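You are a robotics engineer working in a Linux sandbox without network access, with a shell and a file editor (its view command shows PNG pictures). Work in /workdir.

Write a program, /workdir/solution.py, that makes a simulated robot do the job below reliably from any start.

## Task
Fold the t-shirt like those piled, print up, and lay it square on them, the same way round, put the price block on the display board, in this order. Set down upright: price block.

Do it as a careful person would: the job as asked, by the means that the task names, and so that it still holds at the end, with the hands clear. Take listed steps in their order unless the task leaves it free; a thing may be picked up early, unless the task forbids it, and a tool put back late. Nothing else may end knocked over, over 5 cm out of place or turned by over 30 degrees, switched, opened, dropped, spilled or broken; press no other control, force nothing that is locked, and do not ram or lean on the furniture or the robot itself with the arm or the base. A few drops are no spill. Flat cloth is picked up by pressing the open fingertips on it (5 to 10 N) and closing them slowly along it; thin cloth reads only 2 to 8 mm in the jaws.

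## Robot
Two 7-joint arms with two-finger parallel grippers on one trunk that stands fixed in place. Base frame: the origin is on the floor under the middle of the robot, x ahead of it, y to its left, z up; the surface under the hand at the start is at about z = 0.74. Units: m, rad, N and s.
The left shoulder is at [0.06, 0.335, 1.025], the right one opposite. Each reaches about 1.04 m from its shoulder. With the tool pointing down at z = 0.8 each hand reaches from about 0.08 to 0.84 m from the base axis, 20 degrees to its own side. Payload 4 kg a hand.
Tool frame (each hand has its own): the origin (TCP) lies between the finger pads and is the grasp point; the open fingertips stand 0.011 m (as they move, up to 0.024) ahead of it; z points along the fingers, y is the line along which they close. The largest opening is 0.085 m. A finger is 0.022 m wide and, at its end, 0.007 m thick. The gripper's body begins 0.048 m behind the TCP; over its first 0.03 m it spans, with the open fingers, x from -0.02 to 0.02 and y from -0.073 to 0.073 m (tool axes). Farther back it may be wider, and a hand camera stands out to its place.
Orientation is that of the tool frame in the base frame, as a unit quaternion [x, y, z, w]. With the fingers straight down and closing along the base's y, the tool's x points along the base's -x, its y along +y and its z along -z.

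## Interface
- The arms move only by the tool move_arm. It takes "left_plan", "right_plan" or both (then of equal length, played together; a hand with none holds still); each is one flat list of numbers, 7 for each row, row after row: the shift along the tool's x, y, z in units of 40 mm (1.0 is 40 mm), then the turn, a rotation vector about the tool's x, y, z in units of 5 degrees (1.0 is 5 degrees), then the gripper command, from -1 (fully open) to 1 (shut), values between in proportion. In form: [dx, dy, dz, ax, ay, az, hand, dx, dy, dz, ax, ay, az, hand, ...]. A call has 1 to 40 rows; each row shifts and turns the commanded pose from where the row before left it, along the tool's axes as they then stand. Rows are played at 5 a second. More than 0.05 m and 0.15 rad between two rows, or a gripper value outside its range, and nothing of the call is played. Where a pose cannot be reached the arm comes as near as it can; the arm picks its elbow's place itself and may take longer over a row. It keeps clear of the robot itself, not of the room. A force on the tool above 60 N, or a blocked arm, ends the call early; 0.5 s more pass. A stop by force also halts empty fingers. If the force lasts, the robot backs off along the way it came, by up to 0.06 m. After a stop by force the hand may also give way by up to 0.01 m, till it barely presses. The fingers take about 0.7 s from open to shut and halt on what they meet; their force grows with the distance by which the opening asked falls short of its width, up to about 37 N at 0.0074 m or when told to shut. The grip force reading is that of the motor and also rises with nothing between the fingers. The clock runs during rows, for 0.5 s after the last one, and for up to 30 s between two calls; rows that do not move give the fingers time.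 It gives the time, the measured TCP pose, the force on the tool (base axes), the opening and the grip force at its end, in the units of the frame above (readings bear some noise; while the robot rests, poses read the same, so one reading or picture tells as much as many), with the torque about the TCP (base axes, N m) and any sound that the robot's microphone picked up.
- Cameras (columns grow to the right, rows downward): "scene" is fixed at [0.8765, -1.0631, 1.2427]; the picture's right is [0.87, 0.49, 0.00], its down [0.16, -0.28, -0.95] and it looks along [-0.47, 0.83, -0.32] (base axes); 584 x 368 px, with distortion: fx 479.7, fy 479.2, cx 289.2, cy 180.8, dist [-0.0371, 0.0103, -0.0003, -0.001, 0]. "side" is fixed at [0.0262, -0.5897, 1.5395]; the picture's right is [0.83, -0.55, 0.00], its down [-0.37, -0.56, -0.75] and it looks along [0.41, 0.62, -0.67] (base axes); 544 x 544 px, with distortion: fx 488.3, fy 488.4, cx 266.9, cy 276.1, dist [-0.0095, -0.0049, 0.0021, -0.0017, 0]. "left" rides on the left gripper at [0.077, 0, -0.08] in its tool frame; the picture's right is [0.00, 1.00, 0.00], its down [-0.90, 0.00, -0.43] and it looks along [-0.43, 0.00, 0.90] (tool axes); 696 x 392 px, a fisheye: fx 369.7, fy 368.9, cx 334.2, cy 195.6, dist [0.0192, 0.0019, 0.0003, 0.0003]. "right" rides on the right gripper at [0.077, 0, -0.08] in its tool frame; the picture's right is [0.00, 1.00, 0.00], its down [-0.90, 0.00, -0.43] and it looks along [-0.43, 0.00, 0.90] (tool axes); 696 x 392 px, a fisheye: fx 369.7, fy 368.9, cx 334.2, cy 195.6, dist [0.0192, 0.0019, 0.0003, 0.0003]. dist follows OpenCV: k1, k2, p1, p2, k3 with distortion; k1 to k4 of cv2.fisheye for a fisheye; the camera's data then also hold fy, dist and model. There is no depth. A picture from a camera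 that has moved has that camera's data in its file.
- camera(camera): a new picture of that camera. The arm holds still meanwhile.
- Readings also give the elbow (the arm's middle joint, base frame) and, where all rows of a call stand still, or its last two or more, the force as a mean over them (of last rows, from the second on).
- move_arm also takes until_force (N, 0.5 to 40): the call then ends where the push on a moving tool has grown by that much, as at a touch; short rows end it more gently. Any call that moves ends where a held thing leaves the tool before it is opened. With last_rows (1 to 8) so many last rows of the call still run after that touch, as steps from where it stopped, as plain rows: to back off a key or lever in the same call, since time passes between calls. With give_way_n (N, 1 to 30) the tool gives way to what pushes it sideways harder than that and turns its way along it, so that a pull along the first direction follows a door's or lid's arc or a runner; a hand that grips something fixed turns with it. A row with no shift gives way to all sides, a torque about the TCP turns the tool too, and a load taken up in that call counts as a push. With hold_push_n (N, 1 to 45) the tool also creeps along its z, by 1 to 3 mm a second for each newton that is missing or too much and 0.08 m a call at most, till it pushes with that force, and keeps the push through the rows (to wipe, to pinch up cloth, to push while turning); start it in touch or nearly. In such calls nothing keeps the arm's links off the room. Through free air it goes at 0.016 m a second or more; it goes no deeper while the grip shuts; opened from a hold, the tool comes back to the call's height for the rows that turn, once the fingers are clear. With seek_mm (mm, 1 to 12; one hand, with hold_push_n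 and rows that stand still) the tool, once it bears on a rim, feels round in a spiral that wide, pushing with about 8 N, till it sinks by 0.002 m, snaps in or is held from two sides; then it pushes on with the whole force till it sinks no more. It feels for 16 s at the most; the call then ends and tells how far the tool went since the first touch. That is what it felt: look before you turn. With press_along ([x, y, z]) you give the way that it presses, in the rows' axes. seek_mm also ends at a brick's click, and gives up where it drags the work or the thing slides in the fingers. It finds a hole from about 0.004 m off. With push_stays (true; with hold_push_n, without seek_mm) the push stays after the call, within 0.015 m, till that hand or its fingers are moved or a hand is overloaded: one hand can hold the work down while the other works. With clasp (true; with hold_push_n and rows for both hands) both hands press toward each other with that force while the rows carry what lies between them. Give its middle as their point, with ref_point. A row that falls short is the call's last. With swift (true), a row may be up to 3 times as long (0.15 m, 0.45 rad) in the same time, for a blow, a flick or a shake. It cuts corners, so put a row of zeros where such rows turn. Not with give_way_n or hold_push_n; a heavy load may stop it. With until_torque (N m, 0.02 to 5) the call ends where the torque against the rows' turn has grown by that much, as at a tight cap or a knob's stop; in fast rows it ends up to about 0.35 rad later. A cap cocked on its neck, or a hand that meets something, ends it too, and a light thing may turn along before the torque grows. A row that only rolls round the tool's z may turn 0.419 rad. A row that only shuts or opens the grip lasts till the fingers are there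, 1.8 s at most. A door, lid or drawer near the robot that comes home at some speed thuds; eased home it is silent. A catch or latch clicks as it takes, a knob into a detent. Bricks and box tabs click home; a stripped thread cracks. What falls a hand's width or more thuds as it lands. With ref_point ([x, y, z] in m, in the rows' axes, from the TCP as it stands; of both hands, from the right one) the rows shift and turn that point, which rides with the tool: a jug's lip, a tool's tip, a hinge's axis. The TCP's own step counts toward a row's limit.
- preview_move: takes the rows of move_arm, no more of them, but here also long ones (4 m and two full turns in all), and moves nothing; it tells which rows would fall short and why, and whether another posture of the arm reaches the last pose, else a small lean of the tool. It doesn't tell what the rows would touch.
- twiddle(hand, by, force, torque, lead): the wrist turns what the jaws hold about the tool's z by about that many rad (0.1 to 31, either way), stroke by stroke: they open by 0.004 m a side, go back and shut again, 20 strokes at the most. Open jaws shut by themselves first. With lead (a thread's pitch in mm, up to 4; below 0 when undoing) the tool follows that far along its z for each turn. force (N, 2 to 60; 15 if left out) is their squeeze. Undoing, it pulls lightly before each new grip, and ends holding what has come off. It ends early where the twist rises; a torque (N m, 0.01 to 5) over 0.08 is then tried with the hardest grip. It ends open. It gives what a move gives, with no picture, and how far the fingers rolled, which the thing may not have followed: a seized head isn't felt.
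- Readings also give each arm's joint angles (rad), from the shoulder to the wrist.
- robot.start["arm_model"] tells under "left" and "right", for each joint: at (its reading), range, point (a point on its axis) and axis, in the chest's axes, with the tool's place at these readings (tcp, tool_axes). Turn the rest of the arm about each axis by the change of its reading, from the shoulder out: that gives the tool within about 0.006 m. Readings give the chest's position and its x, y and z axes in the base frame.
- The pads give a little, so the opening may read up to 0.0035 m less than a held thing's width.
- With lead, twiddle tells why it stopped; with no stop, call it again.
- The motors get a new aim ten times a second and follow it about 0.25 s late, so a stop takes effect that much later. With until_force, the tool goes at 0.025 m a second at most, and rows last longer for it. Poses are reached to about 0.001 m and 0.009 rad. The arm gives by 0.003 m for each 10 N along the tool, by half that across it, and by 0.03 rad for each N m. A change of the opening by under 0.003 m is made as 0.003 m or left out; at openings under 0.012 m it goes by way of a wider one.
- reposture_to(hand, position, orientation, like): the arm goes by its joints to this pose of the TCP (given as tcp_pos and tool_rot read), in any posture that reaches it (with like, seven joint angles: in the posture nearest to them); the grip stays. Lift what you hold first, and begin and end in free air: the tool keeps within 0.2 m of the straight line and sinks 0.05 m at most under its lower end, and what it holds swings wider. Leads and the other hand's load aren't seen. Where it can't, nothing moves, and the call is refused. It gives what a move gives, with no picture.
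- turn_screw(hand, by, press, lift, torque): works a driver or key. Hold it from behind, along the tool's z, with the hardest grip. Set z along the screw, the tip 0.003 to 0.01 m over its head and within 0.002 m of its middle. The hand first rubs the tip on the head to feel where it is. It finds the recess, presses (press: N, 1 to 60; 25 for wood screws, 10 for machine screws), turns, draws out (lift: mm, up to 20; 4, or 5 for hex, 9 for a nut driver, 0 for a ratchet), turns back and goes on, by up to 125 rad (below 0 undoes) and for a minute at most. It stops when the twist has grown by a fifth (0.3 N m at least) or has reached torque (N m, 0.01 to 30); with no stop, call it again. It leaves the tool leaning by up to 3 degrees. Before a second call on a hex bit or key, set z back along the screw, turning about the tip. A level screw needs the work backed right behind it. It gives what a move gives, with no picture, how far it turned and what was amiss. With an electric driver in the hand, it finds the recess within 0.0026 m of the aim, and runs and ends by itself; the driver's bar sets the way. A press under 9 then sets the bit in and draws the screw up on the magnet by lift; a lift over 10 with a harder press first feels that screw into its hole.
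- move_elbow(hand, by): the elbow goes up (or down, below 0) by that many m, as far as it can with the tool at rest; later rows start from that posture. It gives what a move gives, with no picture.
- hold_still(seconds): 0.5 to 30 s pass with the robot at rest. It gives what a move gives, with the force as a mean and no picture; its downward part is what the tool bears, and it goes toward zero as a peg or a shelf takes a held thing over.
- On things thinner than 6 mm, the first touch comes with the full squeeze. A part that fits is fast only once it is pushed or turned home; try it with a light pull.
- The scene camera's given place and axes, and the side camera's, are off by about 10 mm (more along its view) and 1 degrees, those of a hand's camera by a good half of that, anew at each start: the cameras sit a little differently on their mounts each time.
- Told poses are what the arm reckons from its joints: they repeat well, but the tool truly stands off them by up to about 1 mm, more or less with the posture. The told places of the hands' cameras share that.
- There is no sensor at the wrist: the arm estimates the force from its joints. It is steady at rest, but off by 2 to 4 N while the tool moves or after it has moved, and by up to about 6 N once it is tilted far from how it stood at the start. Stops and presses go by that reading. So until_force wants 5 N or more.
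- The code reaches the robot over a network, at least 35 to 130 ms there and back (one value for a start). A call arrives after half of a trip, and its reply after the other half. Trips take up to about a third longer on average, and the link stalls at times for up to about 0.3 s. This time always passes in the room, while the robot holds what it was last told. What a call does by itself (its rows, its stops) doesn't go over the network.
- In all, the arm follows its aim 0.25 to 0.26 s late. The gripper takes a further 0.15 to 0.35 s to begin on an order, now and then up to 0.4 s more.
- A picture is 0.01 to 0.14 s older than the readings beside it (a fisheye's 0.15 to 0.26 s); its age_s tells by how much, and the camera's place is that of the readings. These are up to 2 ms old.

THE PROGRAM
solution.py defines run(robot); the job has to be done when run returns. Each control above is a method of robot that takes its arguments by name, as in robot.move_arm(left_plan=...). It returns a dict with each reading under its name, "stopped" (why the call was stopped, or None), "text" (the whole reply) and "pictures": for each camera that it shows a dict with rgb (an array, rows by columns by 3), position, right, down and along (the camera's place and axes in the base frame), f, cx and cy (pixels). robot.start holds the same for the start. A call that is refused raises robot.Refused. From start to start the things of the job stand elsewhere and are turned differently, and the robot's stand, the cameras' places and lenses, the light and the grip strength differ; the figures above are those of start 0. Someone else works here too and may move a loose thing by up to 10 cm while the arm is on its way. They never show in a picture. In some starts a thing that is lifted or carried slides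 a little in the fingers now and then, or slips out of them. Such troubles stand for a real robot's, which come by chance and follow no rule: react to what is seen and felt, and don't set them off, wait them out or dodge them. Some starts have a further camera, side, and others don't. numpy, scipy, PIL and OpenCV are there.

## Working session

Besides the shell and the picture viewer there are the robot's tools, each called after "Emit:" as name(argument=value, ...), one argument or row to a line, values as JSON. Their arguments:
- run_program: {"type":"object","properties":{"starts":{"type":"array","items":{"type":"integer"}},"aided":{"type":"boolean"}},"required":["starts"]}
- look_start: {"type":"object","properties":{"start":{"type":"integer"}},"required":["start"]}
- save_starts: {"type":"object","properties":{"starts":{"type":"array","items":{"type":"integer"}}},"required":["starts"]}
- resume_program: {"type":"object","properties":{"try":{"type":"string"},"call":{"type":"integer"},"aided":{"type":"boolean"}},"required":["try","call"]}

Start 0 reads:
t: 0.0
left_tcp_pos: [0.4288, 0.1665, 1.0565]
left_tool_rot: [-0.001, 1.0, 0.0, 0.001]
left_ft_force: [0.0, 0.0, 0.0]
left_moment: [0.0, 0.0, 0.0]
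left_gripper_width: 0.0851
left_finger_force: 0.0
left_joint angles: [0.044, 0.269, -0.489, 1.546, 0.129, 1.358, 2.595]
left_elbow: [0.169, 0.331, 1.431]
right_tcp_pos: [0.4861, -0.244, 1.0545]
right_tool_rot: [-0.001, 1.0, 0.001, 0.001]
right_ft_force: [0.0, 0.0, 0.0]
right_moment: [0.0, 0.0, 0.0]
right_gripper_width: 0.0851
right_finger_force: 0.1
right_joint angles: [-0.471, 0.503, -1.082, 1.442, 0.442, 1.459, 2.536]
right_elbow: [0.2319, -0.4279, 1.396]
chest position: [-0.0001, 0.0001, 1.0246]
chest axes: [[1.0, 0.0004, 0.0], [-0.0004, 1.0, 0.0], [0.0, 0.0, 1.0]]
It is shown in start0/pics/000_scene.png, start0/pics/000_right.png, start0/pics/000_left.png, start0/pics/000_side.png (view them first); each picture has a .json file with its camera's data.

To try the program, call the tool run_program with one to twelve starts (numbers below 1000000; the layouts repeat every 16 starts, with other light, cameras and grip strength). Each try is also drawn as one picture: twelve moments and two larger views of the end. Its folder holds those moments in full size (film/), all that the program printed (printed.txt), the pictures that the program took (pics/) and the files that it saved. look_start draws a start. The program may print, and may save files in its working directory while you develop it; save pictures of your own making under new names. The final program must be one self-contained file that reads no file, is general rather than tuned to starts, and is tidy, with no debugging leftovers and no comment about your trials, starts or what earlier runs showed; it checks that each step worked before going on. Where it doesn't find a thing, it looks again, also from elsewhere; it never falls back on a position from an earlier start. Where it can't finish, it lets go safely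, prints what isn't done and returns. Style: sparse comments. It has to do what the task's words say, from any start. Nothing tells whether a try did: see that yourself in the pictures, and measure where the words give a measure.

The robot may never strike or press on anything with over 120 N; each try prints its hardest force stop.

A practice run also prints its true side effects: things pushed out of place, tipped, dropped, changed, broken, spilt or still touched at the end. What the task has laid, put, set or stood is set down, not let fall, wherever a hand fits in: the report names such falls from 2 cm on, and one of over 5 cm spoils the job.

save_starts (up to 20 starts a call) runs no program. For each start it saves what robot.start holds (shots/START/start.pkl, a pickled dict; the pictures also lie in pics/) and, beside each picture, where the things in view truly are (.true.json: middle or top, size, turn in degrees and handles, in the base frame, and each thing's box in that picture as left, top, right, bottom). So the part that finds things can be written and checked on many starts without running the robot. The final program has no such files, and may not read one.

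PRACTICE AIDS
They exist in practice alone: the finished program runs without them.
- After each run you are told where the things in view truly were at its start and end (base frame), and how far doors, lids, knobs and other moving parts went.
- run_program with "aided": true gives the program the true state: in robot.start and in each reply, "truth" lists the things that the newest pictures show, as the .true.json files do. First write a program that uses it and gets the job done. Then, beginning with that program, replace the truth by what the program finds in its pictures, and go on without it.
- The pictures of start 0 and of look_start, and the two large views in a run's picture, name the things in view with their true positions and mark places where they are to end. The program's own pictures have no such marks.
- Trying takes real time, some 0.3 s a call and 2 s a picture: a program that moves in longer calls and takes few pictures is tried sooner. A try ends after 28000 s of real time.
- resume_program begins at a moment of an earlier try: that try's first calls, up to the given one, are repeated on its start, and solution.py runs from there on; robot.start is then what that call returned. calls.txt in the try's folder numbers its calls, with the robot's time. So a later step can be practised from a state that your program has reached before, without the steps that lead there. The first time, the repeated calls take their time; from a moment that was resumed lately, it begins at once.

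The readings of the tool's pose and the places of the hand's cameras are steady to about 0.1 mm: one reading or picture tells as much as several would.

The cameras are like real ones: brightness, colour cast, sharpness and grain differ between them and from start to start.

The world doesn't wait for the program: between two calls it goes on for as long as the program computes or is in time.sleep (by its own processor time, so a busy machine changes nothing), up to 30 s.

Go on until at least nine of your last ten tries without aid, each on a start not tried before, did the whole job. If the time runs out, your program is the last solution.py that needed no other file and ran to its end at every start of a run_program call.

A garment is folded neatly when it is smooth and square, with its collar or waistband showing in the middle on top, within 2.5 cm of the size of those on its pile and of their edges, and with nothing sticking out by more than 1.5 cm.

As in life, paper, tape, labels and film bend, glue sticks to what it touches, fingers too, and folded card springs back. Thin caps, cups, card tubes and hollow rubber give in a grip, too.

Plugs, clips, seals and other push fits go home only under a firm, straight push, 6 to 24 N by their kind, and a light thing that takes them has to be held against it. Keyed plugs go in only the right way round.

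```bash
cd /workdir; ls -laR . | head -50; cat start0/pics/*.json; nproc; free -g; python3 -c "import cv2,scipy,numpy,sys;print(cv2.__version__,scipy.__version__,numpy.__version__,sys.version)"; pip list 2>/dev/null
```

```text
.:
total 16
drwxr-xr-x  4 agent agent 4096 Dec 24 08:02 .
drwxr-xr-x 22 root  root  4096 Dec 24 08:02 ..
drwxr-xr-x  2 agent agent 4096 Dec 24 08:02 pics
drwxr-xr-x  3 agent agent 4096 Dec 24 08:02 start0

./pics:
total 8
drwxr-xr-x 2 agent agent 4096 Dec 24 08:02 .
drwxr-xr-x 4 agent agent 4096 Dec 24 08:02 ..

./start0:
total 12
drwxr-xr-x 3 agent agent 4096 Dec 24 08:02 .
drwxr-xr-x 4 agent agent 4096 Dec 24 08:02 ..
drwxr-xr-x 2 agent agent 4096 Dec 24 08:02 pics

./start0/pics:
total 1332
drwxr-xr-x 2 agent agent   4096 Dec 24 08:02 .
drwxr-xr-x 3 agent agent   4096 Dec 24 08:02 ..
-rw-r--r-- 1 agent agent    269 Jan  1  1970 000_left.json
-rw-r--r-- 1 agent agent 274784 Jan  1  1970 000_left.png
-rw-r--r-- 1 agent agent    269 Jan  1  1970 000_right.json
-rw-r--r-- 1 agent agent 308780 Jan  1  1970 000_right.png
-rw-r--r-- 1 agent agent    277 Jan  1  1970 000_scene.json
-rw-r--r-- 1 agent agent 310079 Jan  1  1970 000_scene.png
-rw-r--r-- 1 agent agent    279 Jan  1  1970 000_side.json
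-rw-r--r-- 1 agent agent 437401 Jan  1  1970 000_side.png
{"position": [0.3515, 0.1656, 1.1363], "right": [-0.001, 1.0, 0.0005], "down": [0.9018, 0.0007, 0.4321], "along": [0.4321, 0.0009, -0.9018], "f": 369.7, "cx": 334.2, "cy": 195.6, "fy": 368.9, "dist": [0.0192, 0.0019, 0.0003, 0.0003], "model": "fisheye", "age_s": 0.238}{"position": [0.408, -0.2437, 1.1353], "right": [-0.0006, 1.0, 0.0014], "down": [0.902, -0.0001, 0.4318], "along": [0.4318, 0.0016, -0.902], "f": 369.7, "cx": 334.2, "cy": 195.6, "fy": 368.9, "dist": [0.0192, 0.0019, 0.0003, 0.0003], "model": "fisheye", "age_s": 0.184}{"position": [0.8765, -1.0631, 1.2427], "right": [0.8711, 0.4912, 0.0], "down": [0.1574, -0.2791, -0.9473], "along": [-0.4653, 0.8251, -0.3205], "f": 479.7, "cx": 289.2, "cy": 180.8, "fy": 479.2, "dist": [-0.0371, 0.0103, -0.0003, -0.001, 0], "model": "radial", "age_s": 0.045}{"position": [0.0262, -0.5897, 1.5395], "right": [0.8348, -0.5506, 0.0], "down": [-0.3666, -0.5557, -0.7462], "along": [0.4109, 0.6229, -0.6657], "f": 488.3, "cx": 266.9, "cy": 276.1, "fy": 488.4, "dist": [-0.0095, -0.0049, 0.0021, -0.0017, 0], "model": "radial", "age_s": 0.046}2
               total        used        free      shared  buff/cache   available
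Mem:               3           0           3           0           0           3
Swap:              0           0           0
4.12.0 1.16.1 2.3.5 3.13.15 (main, Aug  5 2026, 12:25:43) [GCC 15.3.0]
```

View /workdir/start0/pics/000_scene.png

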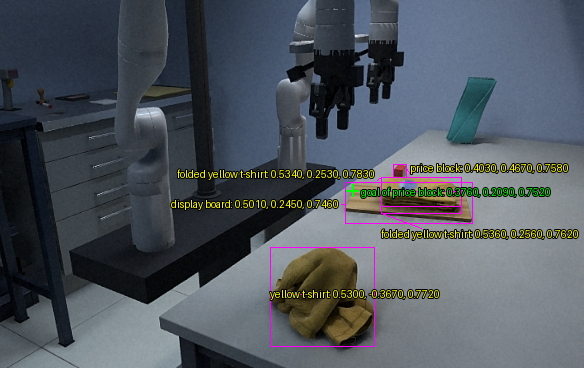

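View /workdir/start0/pics/000_side.png

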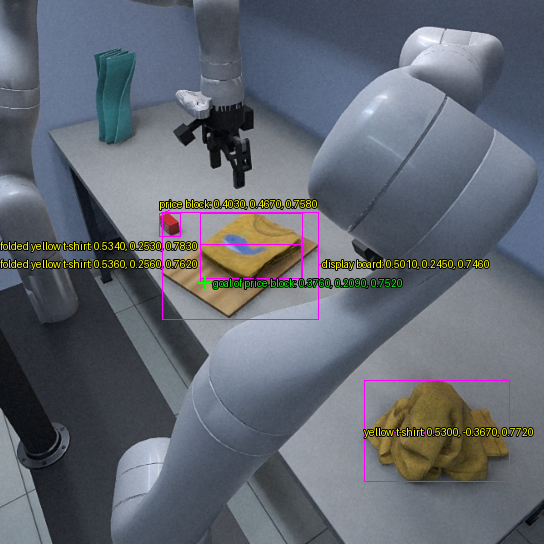

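View /workdir/start0/pics/000_left.png

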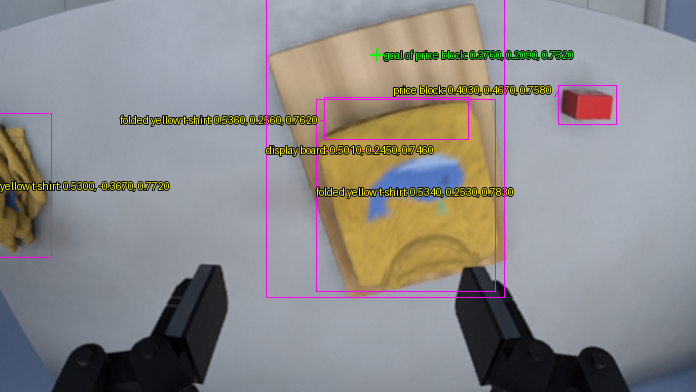

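View /workdir/start0/pics/000_right.png

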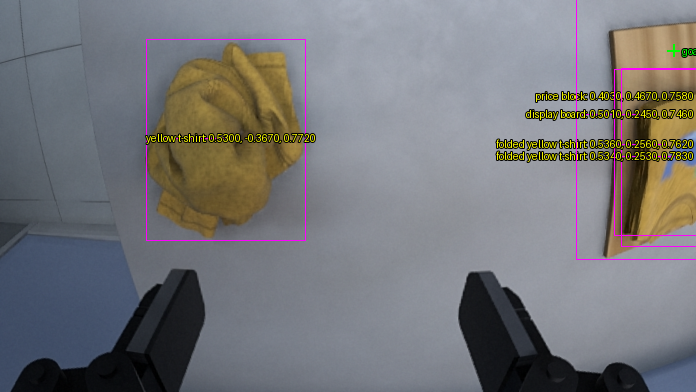

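Emit:
save_starts(
  starts=[0,1,2,3,4,5,6,7,8,9,10,11,12,13,14,15,16,17,18,19],
)

```text
shots/0: start.pkl, pics/000_scene.true.json, pics/000_right.true.json, pics/000_left.true.json, pics/000_side.true.json
shots/1: start.pkl, pics/000_scene.true.json, pics/000_right.true.json, pics/000_left.true.json, pics/000_side.true.json
shots/2: start.pkl, pics/000_scene.true.json, pics/000_right.true.json, pics/000_left.true.json, pics/000_side.true.json
shots/3: start.pkl, pics/000_scene.true.json, pics/000_right.true.json, pics/000_left.true.json, pics/000_side.true.json
shots/4: start.pkl, pics/000_scene.true.json, pics/000_right.true.json, pics/000_left.true.json, pics/000_side.true.json
shots/5: start.pkl, pics/000_scene.true.json, pics/000_right.true.json, pics/000_left.true.json, pics/000_side.true.json
shots/6: start.pkl, pics/000_scene.true.json, pics/000_right.true.json, pics/000_left.true.json, pics/000_side.true.json
shots/7: start.pkl, pics/000_scene.true.json, pics/000_right.true.json, pics/000_left.true.json, pics/000_side.true.json
shots/8: start.pkl, pics/000_scene.true.json, pics/000_right.true.json, pics/000_left.true.json, pics/000_side.true.json
shots/9: start.pkl, pics/000_scene.true.json, pics/000_right.true.json, pics/000_left.true.json, pics/000_side.true.json
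shots/10: start.pkl, pics/000_scene.true.json, pics/000_right.true.json, pics/000_left.true.json, pics/000_side.true.json
shots/11: start.pkl, pics/000_scene.true.json, pics/000_right.true.json, pics/000_left.true.json, pics/000_side.true.json
shots/12: start.pkl, pics/000_scene.true.json, pics/000_right.true.json, pics/000_left.true.json, pics/000_side.true.json
shots/13: start.pkl, pics/000_scene.true.json, pics/000_right.true.json, pics/000_left.true.json, pics/000_side.true.json
shots/14: start.pkl, pics/000_scene.true.json, pics/000_right.true.json, pics/000_left.true.json, pics/000_side.true.json
shots/15: start.pkl, pics/000_scene.true.json, pics/000_right.true.json, pics/000_left.true.json, pics/000_side.true.json
shots/16: start.pkl, pics/000_scene.true.json, pics/000_right.true.json, pics/000_left.true.json, pics/000_side.true.json
shots/17: start.pkl, pics/000_scene.true.json, pics/000_right.true.json, pics/000_left.true.json, pics/000_side.true.json
shots/18: start.pkl, pics/000_scene.true.json, pics/000_right.true.json, pics/000_left.true.json, pics/000_side.true.json
shots/19: start.pkl, pics/000_scene.true.json, pics/000_right.true.json, pics/000_left.true.json, pics/000_side.true.json
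```

```bash
cd /workdir; python3 -c "
import json,pickle,glob
for s in range(20):
    d=pickle.load(open(f'shots/{s}/start.pkl','rb'))
    print(s, list(d['pictures']), d['left_tcp_pos'], d['right_tcp_pos'], d['pictures']['scene']['position'], d['chest position'])
    seen=set()
    for f in glob.glob(f'shots/{s}/pics/*.true.json'):
      for t in json.load(open(f))['things']:
        t.pop('box',None); t.pop('corners',None); t.pop('own_corners',None)
        if str(t) in seen: continue
        seen.add(str(t)); print('   ',*t.values())
"
mkdir -p dev; cat > dev/mont.py <<'E'
import cv2,numpy as np,sys
def mont(ims,cols,w=None,labels=None):
    ims=[cv2.imread(i) if isinstance(i,str) else i for i in ims]
    w=w or ims[0].shape[1]
    ims=[cv2.resize(i,(w,int(i.shape[0]*w/i.shape[1])),interpolation=cv2.INTER_AREA) for i in ims]
    h=max(i.shape[0] for i in ims)
    rows=(len(ims)+cols-1)//cols
    out=np.zeros((rows*h,cols*w,3),np.uint8)
    for k,i in enumerate(ims):
        if i.ndim==2: i=cv2.cvtColor(i,cv2.COLOR_GRAY2BGR)
        i=i.copy()
        if labels: cv2.putText(i,str(labels[k]),(4,14),0,0.45,(0,0,0),3);cv2.putText(i,str(labels[k]),(4,14),0,0.45,(255,255,255),1)
        out[k//cols*h:k//cols*h+i.shape[0],k%cols*w:k%cols*w+w]=i
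    return out
if __name__=='__main__':
    out,cols,w=sys.argv[1],int(sys.argv[2]),int(sys.argv[3]); fs=sys.argv[4:]
    cv2.imwrite(out,mont(fs,cols,w,[f[-34:] for f in fs]))
E
python3 dev/mont.py /tmp/m1.jpg 4 480 $(for s in $(seq 0 19); do echo shots/$s/pics/000_scene.png; done)
python3 dev/mont.py /tmp/m2.jpg 4 480 $(for s in $(seq 0 9); do echo shots/$s/pics/000_right.png shots/$s/pics/000_left.png; done)
python3 dev/mont.py /tmp/m3.jpg 4 480 $(for s in $(seq 10 19); do echo shots/$s/pics/000_right.png shots/$s/pics/000_left.png; done)
```

```text
0 ['scene', 'right', 'left', 'side'] [0.4288, 0.1665, 1.0565] [0.4861, -0.244, 1.0545] [ 0.8765 -1.0631  1.2427] [-0.0001, 0.0001, 1.0246]
    yellow t-shirt [0.53, -0.367, 0.772] 0.851 0.2 [0.617, -0.363, 0.745]
    price block [0.403, 0.467, 0.758] [0.056, 0.03, 0.036] -84.0 0 [0.74, 0.776]
    display board [0.376, 0.209, 0.752] [0.23, 0.08] -74.0
    folded yellow t-shirt [0.534, 0.253, 0.783] [0.189, 0.229, 0.021] -73.0 0 [0.773, 0.793]
    folded yellow t-shirt [0.536, 0.256, 0.762] [0.189, 0.229, 0.021] -74.0 0 [0.752, 0.773]
    display board [0.501, 0.245, 0.746] [0.23, 0.34, 0.012] -74.0 0 [0.74, 0.752]
1 ['scene', 'right', 'left', 'side'] [0.5384, 0.0755, 1.0217] [0.5126, -0.423, 1.0617] [ 0.1054 -0.922   1.1522] [-0.0, 0.0001, 1.0248]
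    yellow t-shirt [0.639, -0.446, 0.772] 0.851 0.21 [0.716, -0.487, 0.745]
    price block [0.585, 0.312, 0.758] [0.056, 0.03, 0.036] -87.0 0 [0.74, 0.776]
    display board [0.515, 0.114, 0.752] [0.23, 0.08] -88.0
    folded yellow t-shirt [0.679, 0.118, 0.783] [0.189, 0.229, 0.021] -87.0 0 [0.773, 0.793]
    display board [0.645, 0.119, 0.746] [0.23, 0.34, 0.012] -88.0 0 [0.74, 0.752]
    folded yellow t-shirt [0.681, 0.121, 0.762] [0.189, 0.229, 0.021] -89.0 0 [0.752, 0.773]
2 ['scene', 'right', 'left', 'side'] [0.4541, 0.0714, 1.0341] [0.4678, -0.2776, 1.0692] [0.9091 0.7339 1.2538] [0.0002, -0.0, 1.0248]
    yellow t-shirt [0.652, -0.438, 0.772] 0.851 0.21 [0.737, -0.456, 0.745]
    price block [0.511, 0.403, 0.758] [0.056, 0.03, 0.036] -84.0 0 [0.74, 0.776]
    display board [0.46, 0.152, 0.752] [0.23, 0.08] -87.0
    folded yellow t-shirt [0.624, 0.158, 0.783] [0.189, 0.229, 0.021] -86.0 0 [0.773, 0.793]
    display board [0.59, 0.158, 0.746] [0.23, 0.34, 0.012] -87.0 0 [0.74, 0.752]
    folded yellow t-shirt [0.626, 0.161, 0.762] [0.189, 0.229, 0.021] -88.0 0 [0.752, 0.773]
3 ['scene', 'right', 'left', 'side'] [0.4498, 0.0975, 1.0614] [0.4545, -0.298, 1.0866] [1.051  0.6383 1.2668] [-0.0002, -0.0, 1.0247]
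    yellow t-shirt [0.681, -0.469, 0.772] 0.851 0.21 [0.754, -0.516, 0.745]
    price block [0.519, 0.378, 0.758] [0.056, 0.03, 0.036] -63.0 0 [0.74, 0.776]
    display board [0.461, 0.207, 0.752] [0.23, 0.08] -97.0
    folded yellow t-shirt [0.623, 0.185, 0.783] [0.189, 0.229, 0.021] -96.0 0 [0.773, 0.793]
    display board [0.59, 0.191, 0.746] [0.23, 0.34, 0.012] -97.0 0 [0.74, 0.752]
    folded yellow t-shirt [0.626, 0.188, 0.762] [0.189, 0.229, 0.021] -98.0 0 [0.752, 0.773]
4 ['scene', 'right', 'left', 'side'] [0.3767, -0.0062, 1.005] [0.4379, -0.424, 1.102] [0.8133 0.6669 1.2497] [0.0001, -0.0, 1.0248]
    yellow t-shirt [0.443, -0.579, 0.772] 0.851 0.21 [0.521, -0.617, 0.745]
    price block [0.411, 0.31, 0.758] [0.056, 0.03, 0.036] -92.0 0 [0.74, 0.776]
    display board [0.377, 0.084, 0.752] [0.23, 0.08] -88.0
    folded yellow t-shirt [0.54, 0.087, 0.783] [0.189, 0.229, 0.021] -88.0 0 [0.773, 0.793]
    display board [0.507, 0.088, 0.746] [0.23, 0.34, 0.012] -88.0 0 [0.74, 0.752]
    folded yellow t-shirt [0.543, 0.09, 0.762] [0.189, 0.229, 0.021] -89.0 0 [0.752, 0.773]
5 ['scene', 'right', 'left', 'side'] [0.4985, 0.2154, 1.0482] [0.4287, -0.1648, 1.1009] [0.9805 0.7172 1.2017] [-0.0001, 0.0001, 1.0246]
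    yellow t-shirt [0.505, -0.268, 0.772] 0.851 0.21 [0.589, -0.289, 0.745]
    price block [0.472, 0.503, 0.758] [0.056, 0.03, 0.036] -101.0 0 [0.74, 0.776]
    display board [0.426, 0.291, 0.752] [0.23, 0.08] -88.0
    folded yellow t-shirt [0.589, 0.295, 0.783] [0.189, 0.229, 0.021] -87.0 0 [0.773, 0.793]
    folded yellow t-shirt [0.592, 0.299, 0.762] [0.189, 0.229, 0.021] -88.0 0 [0.752, 0.773]
    display board [0.556, 0.296, 0.746] [0.23, 0.34, 0.012] -88.0 0 [0.74, 0.752]
6 ['scene', 'right', 'left', 'side'] [0.4175, 0.1927, 1.1034] [0.5165, -0.1688, 1.0247] [ 0.3285 -0.859   1.0885] [-0.0001, -0.0, 1.0249]
    yellow t-shirt [0.707, -0.388, 0.772] 0.851 0.2 [0.779, -0.436, 0.745]
    price block [0.599, 0.504, 0.758] [0.056, 0.03, 0.036] -114.0 0 [0.74, 0.776]
    display board [0.57, 0.258, 0.752] [0.23, 0.08] -95.0
7 ['scene', 'right', 'left', 'side'] [0.447, 0.1087, 1.0628] [0.4184, -0.1909, 1.1116] [0.0844 0.9284 1.1227] [0.0, 0.0001, 1.0248]
    yellow t-shirt [0.389, -0.446, 0.772] 0.851 0.21 [0.476, -0.451, 0.745]
    price block [0.358, 0.454, 0.758] [0.056, 0.03, 0.036] -83.0 0 [0.74, 0.776]
    display board [0.311, 0.197, 0.752] [0.23, 0.08] -93.0
    folded yellow t-shirt [0.474, 0.187, 0.783] [0.189, 0.229, 0.021] -92.0 0 [0.773, 0.793]
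    folded yellow t-shirt [0.477, 0.19, 0.762] [0.189, 0.229, 0.021] -94.0 0 [0.752, 0.773]
    display board [0.441, 0.191, 0.746] [0.23, 0.34, 0.012] -93.0 0 [0.74, 0.752]
8 ['scene', 'right', 'left', 'side'] [0.4322, 0.1574, 1.0598] [0.4812, -0.2519, 1.0325] [ 0.2108 -0.9044  1.1136] [-0.0001, -0.0, 1.0249]
    yellow t-shirt [0.563, -0.428, 0.772] 0.851 0.2 [0.647, -0.454, 0.745]
    price block [0.456, 0.411, 0.758] [0.056, 0.03, 0.036] -96.0 0 [0.74, 0.776]
    display board [0.423, 0.177, 0.752] [0.23, 0.08] -83.0
    folded yellow t-shirt [0.585, 0.196, 0.783] [0.189, 0.229, 0.021] -82.0 0 [0.773, 0.793]
    display board [0.552, 0.194, 0.746] [0.23, 0.34, 0.012] -83.0 0 [0.74, 0.752]
    folded yellow t-shirt [0.587, 0.2, 0.762] [0.189, 0.229, 0.021] -83.0 0 [0.752, 0.773]
9 ['scene', 'right', 'left', 'side'] [0.5007, 0.2107, 1.0575] [0.502, -0.2084, 1.0476] [ 1.0129 -1.1569  1.1368] [-0.0002, -0.0001, 1.0247]
    yellow t-shirt [0.601, -0.461, 0.772] 0.851 0.2 [0.686, -0.479, 0.745]
    price block [0.585, 0.46, 0.758] [0.056, 0.03, 0.036] -72.0 0 [0.74, 0.776]
    display board [0.532, 0.229, 0.752] [0.23, 0.08] -103.0
    folded yellow t-shirt [0.691, 0.191, 0.783] [0.189, 0.229, 0.021] -102.0 0 [0.773, 0.793]
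    display board [0.659, 0.2, 0.746] [0.23, 0.34, 0.012] -103.0 0 [0.74, 0.752]
    folded yellow t-shirt [0.694, 0.193, 0.762] [0.189, 0.229, 0.021] -103.0 0 [0.752, 0.773]
10 ['scene', 'right', 'left', 'side'] [0.5014, 0.2101, 1.0189] [0.4937, -0.2279, 1.019] [ 1.0099 -0.6698  1.1011] [0.0001, -0.0001, 1.0249]
    yellow t-shirt [0.622, -0.396, 0.772] 0.851 0.2 [0.691, -0.449, 0.745]
    price block [0.481, 0.453, 0.758] [0.056, 0.03, 0.036] -114.0 0 [0.74, 0.776]
    display board [0.411, 0.251, 0.752] [0.23, 0.08] -99.0
    folded yellow t-shirt [0.572, 0.224, 0.783] [0.189, 0.229, 0.021] -98.0 0 [0.773, 0.793]
    folded yellow t-shirt [0.575, 0.226, 0.762] [0.189, 0.229, 0.021] -100.0 0 [0.752, 0.773]
    display board [0.539, 0.231, 0.746] [0.23, 0.34, 0.012] -99.0 0 [0.74, 0.752]
11 ['scene', 'right', 'left', 'side'] [0.498, 0.2174, 1.0058] [0.5081, -0.195, 1.0526] [ 0.8849 -0.7542  1.0753] [-0.0, -0.0002, 1.0249]
    yellow t-shirt [0.592, -0.377, 0.772] 0.851 0.21 [0.678, -0.387, 0.745]
    price block [0.478, 0.461, 0.758] [0.056, 0.03, 0.036] -99.0 0 [0.74, 0.776]
    display board [0.424, 0.271, 0.752] [0.23, 0.08] -99.0
    folded yellow t-shirt [0.585, 0.242, 0.783] [0.189, 0.229, 0.021] -99.0 0 [0.773, 0.793]
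    folded yellow t-shirt [0.589, 0.245, 0.762] [0.189, 0.229, 0.021] -100.0 0 [0.752, 0.773]
    display board [0.553, 0.25, 0.746] [0.23, 0.34, 0.012] -99.0 0 [0.74, 0.752]
12 ['scene', 'right', 'left', 'side'] [0.5326, 0.3309, 1.0037] [0.5065, -0.1972, 1.0318] [ 1.0339 -0.6418  1.1196] [0.0001, -0.0002, 1.0248]
    yellow t-shirt [0.678, -0.338, 0.772] 0.851 0.21 [0.756, -0.377, 0.745]
    price block [0.588, 0.545, 0.758] [0.056, 0.03, 0.036] -91.0 0 [0.74, 0.776]
    display board [0.509, 0.3, 0.752] [0.23, 0.08] -93.0
    folded yellow t-shirt [0.672, 0.289, 0.783] [0.189, 0.229, 0.021] -92.0 0 [0.773, 0.793]
    display board [0.639, 0.293, 0.746] [0.23, 0.34, 0.012] -93.0 0 [0.74, 0.752]
    folded yellow t-shirt [0.675, 0.292, 0.762] [0.189, 0.229, 0.021] -94.0 0 [0.752, 0.773]
13 ['scene', 'right', 'left', 'side'] [0.5228, 0.15, 1.0247] [0.4762, -0.2615, 1.0502] [ 0.0797 -1.2562  1.2323] [-0.0, 0.0002, 1.0249]
    yellow t-shirt [0.645, -0.473, 0.772] 0.851 0.2 [0.715, -0.525, 0.745]
    price block [0.534, 0.4, 0.758] [0.056, 0.03, 0.036] -64.0 0 [0.74, 0.776]
    display board [0.452, 0.15, 0.752] [0.23, 0.08] -85.0
    folded yellow t-shirt [0.615, 0.161, 0.783] [0.189, 0.229, 0.021] -84.0 0 [0.773, 0.793]
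    folded yellow t-shirt [0.618, 0.165, 0.762] [0.189, 0.229, 0.021] -86.0 0 [0.752, 0.773]
    display board [0.582, 0.161, 0.746] [0.23, 0.34, 0.012] -85.0 0 [0.74, 0.752]
14 ['scene', 'right', 'left', 'side'] [0.4148, 0.5577, 1.1125] [0.3745, 0.0367, 1.0738] [-0.5968  0.4986  1.1921] [0.0, -0.0002, 1.0248]
    yellow t-shirt [0.518, 0.024, 0.772] 0.851 0.2 [0.604, 0.037, 0.745]
    price block [0.414, 0.911, 0.758] [0.056, 0.03, 0.036] -81.0 0 [0.74, 0.776]
    display board [0.381, 0.712, 0.752] [0.23, 0.08] -105.0
    folded yellow t-shirt [0.539, 0.667, 0.783] [0.189, 0.229, 0.021] -105.0 0 [0.773, 0.793]
    folded yellow t-shirt [0.542, 0.669, 0.762] [0.189, 0.229, 0.021] -106.0 0 [0.752, 0.773]
    display board [0.507, 0.678, 0.746] [0.23, 0.34, 0.012] -105.0 0 [0.74, 0.752]
15 ['scene', 'right', 'left', 'side'] [0.4734, 0.2669, 1.038] [0.4414, -0.1269, 1.0833] [0.8574 0.8249 1.1289] [0.0, 0.0, 1.0248]
    yellow t-shirt [0.459, -0.403, 0.772] 0.851 0.21 [0.546, -0.411, 0.745]
    price block [0.43, 0.504, 0.758] [0.056, 0.03, 0.036] -69.0 0 [0.74, 0.776]
    display board [0.366, 0.309, 0.752] [0.23, 0.08] -93.0
    folded yellow t-shirt [0.529, 0.298, 0.783] [0.189, 0.229, 0.021] -93.0 0 [0.773, 0.793]
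    folded yellow t-shirt [0.532, 0.301, 0.762] [0.189, 0.229, 0.021] -94.0 0 [0.752, 0.773]
    display board [0.495, 0.302, 0.746] [0.23, 0.34, 0.012] -93.0 0 [0.74, 0.752]
16 ['scene', 'right', 'left', 'side'] [0.4968, 0.2186, 1.0204] [0.422, -0.1818, 1.0642] [0.9562 0.6591 1.2859] [-0.0, -0.0001, 1.0247]
    yellow t-shirt [0.53, -0.367, 0.772] 0.851 0.2 [0.617, -0.363, 0.745]
    price block [0.403, 0.467, 0.758] [0.056, 0.03, 0.036] -84.0 0 [0.74, 0.776]
    display board [0.376, 0.209, 0.752] [0.23, 0.08] -74.0
    folded yellow t-shirt [0.534, 0.253, 0.783] [0.189, 0.229, 0.021] -73.0 0 [0.773, 0.793]
    folded yellow t-shirt [0.536, 0.256, 0.762] [0.189, 0.229, 0.021] -74.0 0 [0.752, 0.773]
    display board [0.501, 0.245, 0.746] [0.23, 0.34, 0.012] -74.0 0 [0.74, 0.752]
17 ['scene', 'right', 'left', 'side'] [0.4532, 0.0805, 1.1069] [0.4656, -0.2808, 1.0703] [ 0.7848 -0.8957  1.275 ] [0.0, 0.0001, 1.0248]
    yellow t-shirt [0.639, -0.446, 0.772] 0.851 0.21 [0.716, -0.487, 0.745]
    price block [0.585, 0.312, 0.758] [0.056, 0.03, 0.036] -87.0 0 [0.74, 0.776]
    display board [0.515, 0.114, 0.752] [0.23, 0.08] -88.0
    folded yellow t-shirt [0.679, 0.118, 0.783] [0.189, 0.229, 0.021] -87.0 0 [0.773, 0.793]
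    display board [0.645, 0.119, 0.746] [0.23, 0.34, 0.012] -88.0 0 [0.74, 0.752]
    folded yellow t-shirt [0.681, 0.121, 0.762] [0.189, 0.229, 0.021] -89.0 0 [0.752, 0.773]
18 ['scene', 'right', 'left', 'side'] [0.4409, 0.1294, 1.0635] [0.437, -0.3233, 1.0632] [ 0.8112 -0.8345  1.2181] [-0.0001, 0.0001, 1.0247]
    yellow t-shirt [0.652, -0.438, 0.772] 0.851 0.21 [0.737, -0.456, 0.745]
    price block [0.511, 0.403, 0.758] [0.056, 0.03, 0.036] -84.0 0 [0.74, 0.776]
    display board [0.46, 0.152, 0.752] [0.23, 0.08] -87.0
    folded yellow t-shirt [0.624, 0.158, 0.783] [0.189, 0.229, 0.021] -86.0 0 [0.773, 0.793]
    display board [0.59, 0.158, 0.746] [0.23, 0.34, 0.012] -87.0 0 [0.74, 0.752]
    folded yellow t-shirt [0.626, 0.161, 0.762] [0.189, 0.229, 0.021] -88.0 0 [0.752, 0.773]
19 ['scene', 'right', 'left', 'side'] [0.4495, 0.097, 1.0518] [0.4566, -0.2946, 1.0753] [0.968  0.7545 1.1199] [-0.0, -0.0001, 1.0247]
    yellow t-shirt [0.681, -0.469, 0.772] 0.851 0.21 [0.754, -0.516, 0.745]
    price block [0.519, 0.378, 0.758] [0.056, 0.03, 0.036] -63.0 0 [0.74, 0.776]
    display board [0.461, 0.207, 0.752] [0.23, 0.08] -97.0
    folded yellow t-shirt [0.623, 0.185, 0.783] [0.189, 0.229, 0.021] -96.0 0 [0.773, 0.793]
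    display board [0.59, 0.191, 0.746] [0.23, 0.34, 0.012] -97.0 0 [0.74, 0.752]
    folded yellow t-shirt [0.626, 0.188, 0.762] [0.189, 0.229, 0.021] -98.0 0 [0.752, 0.773]
```

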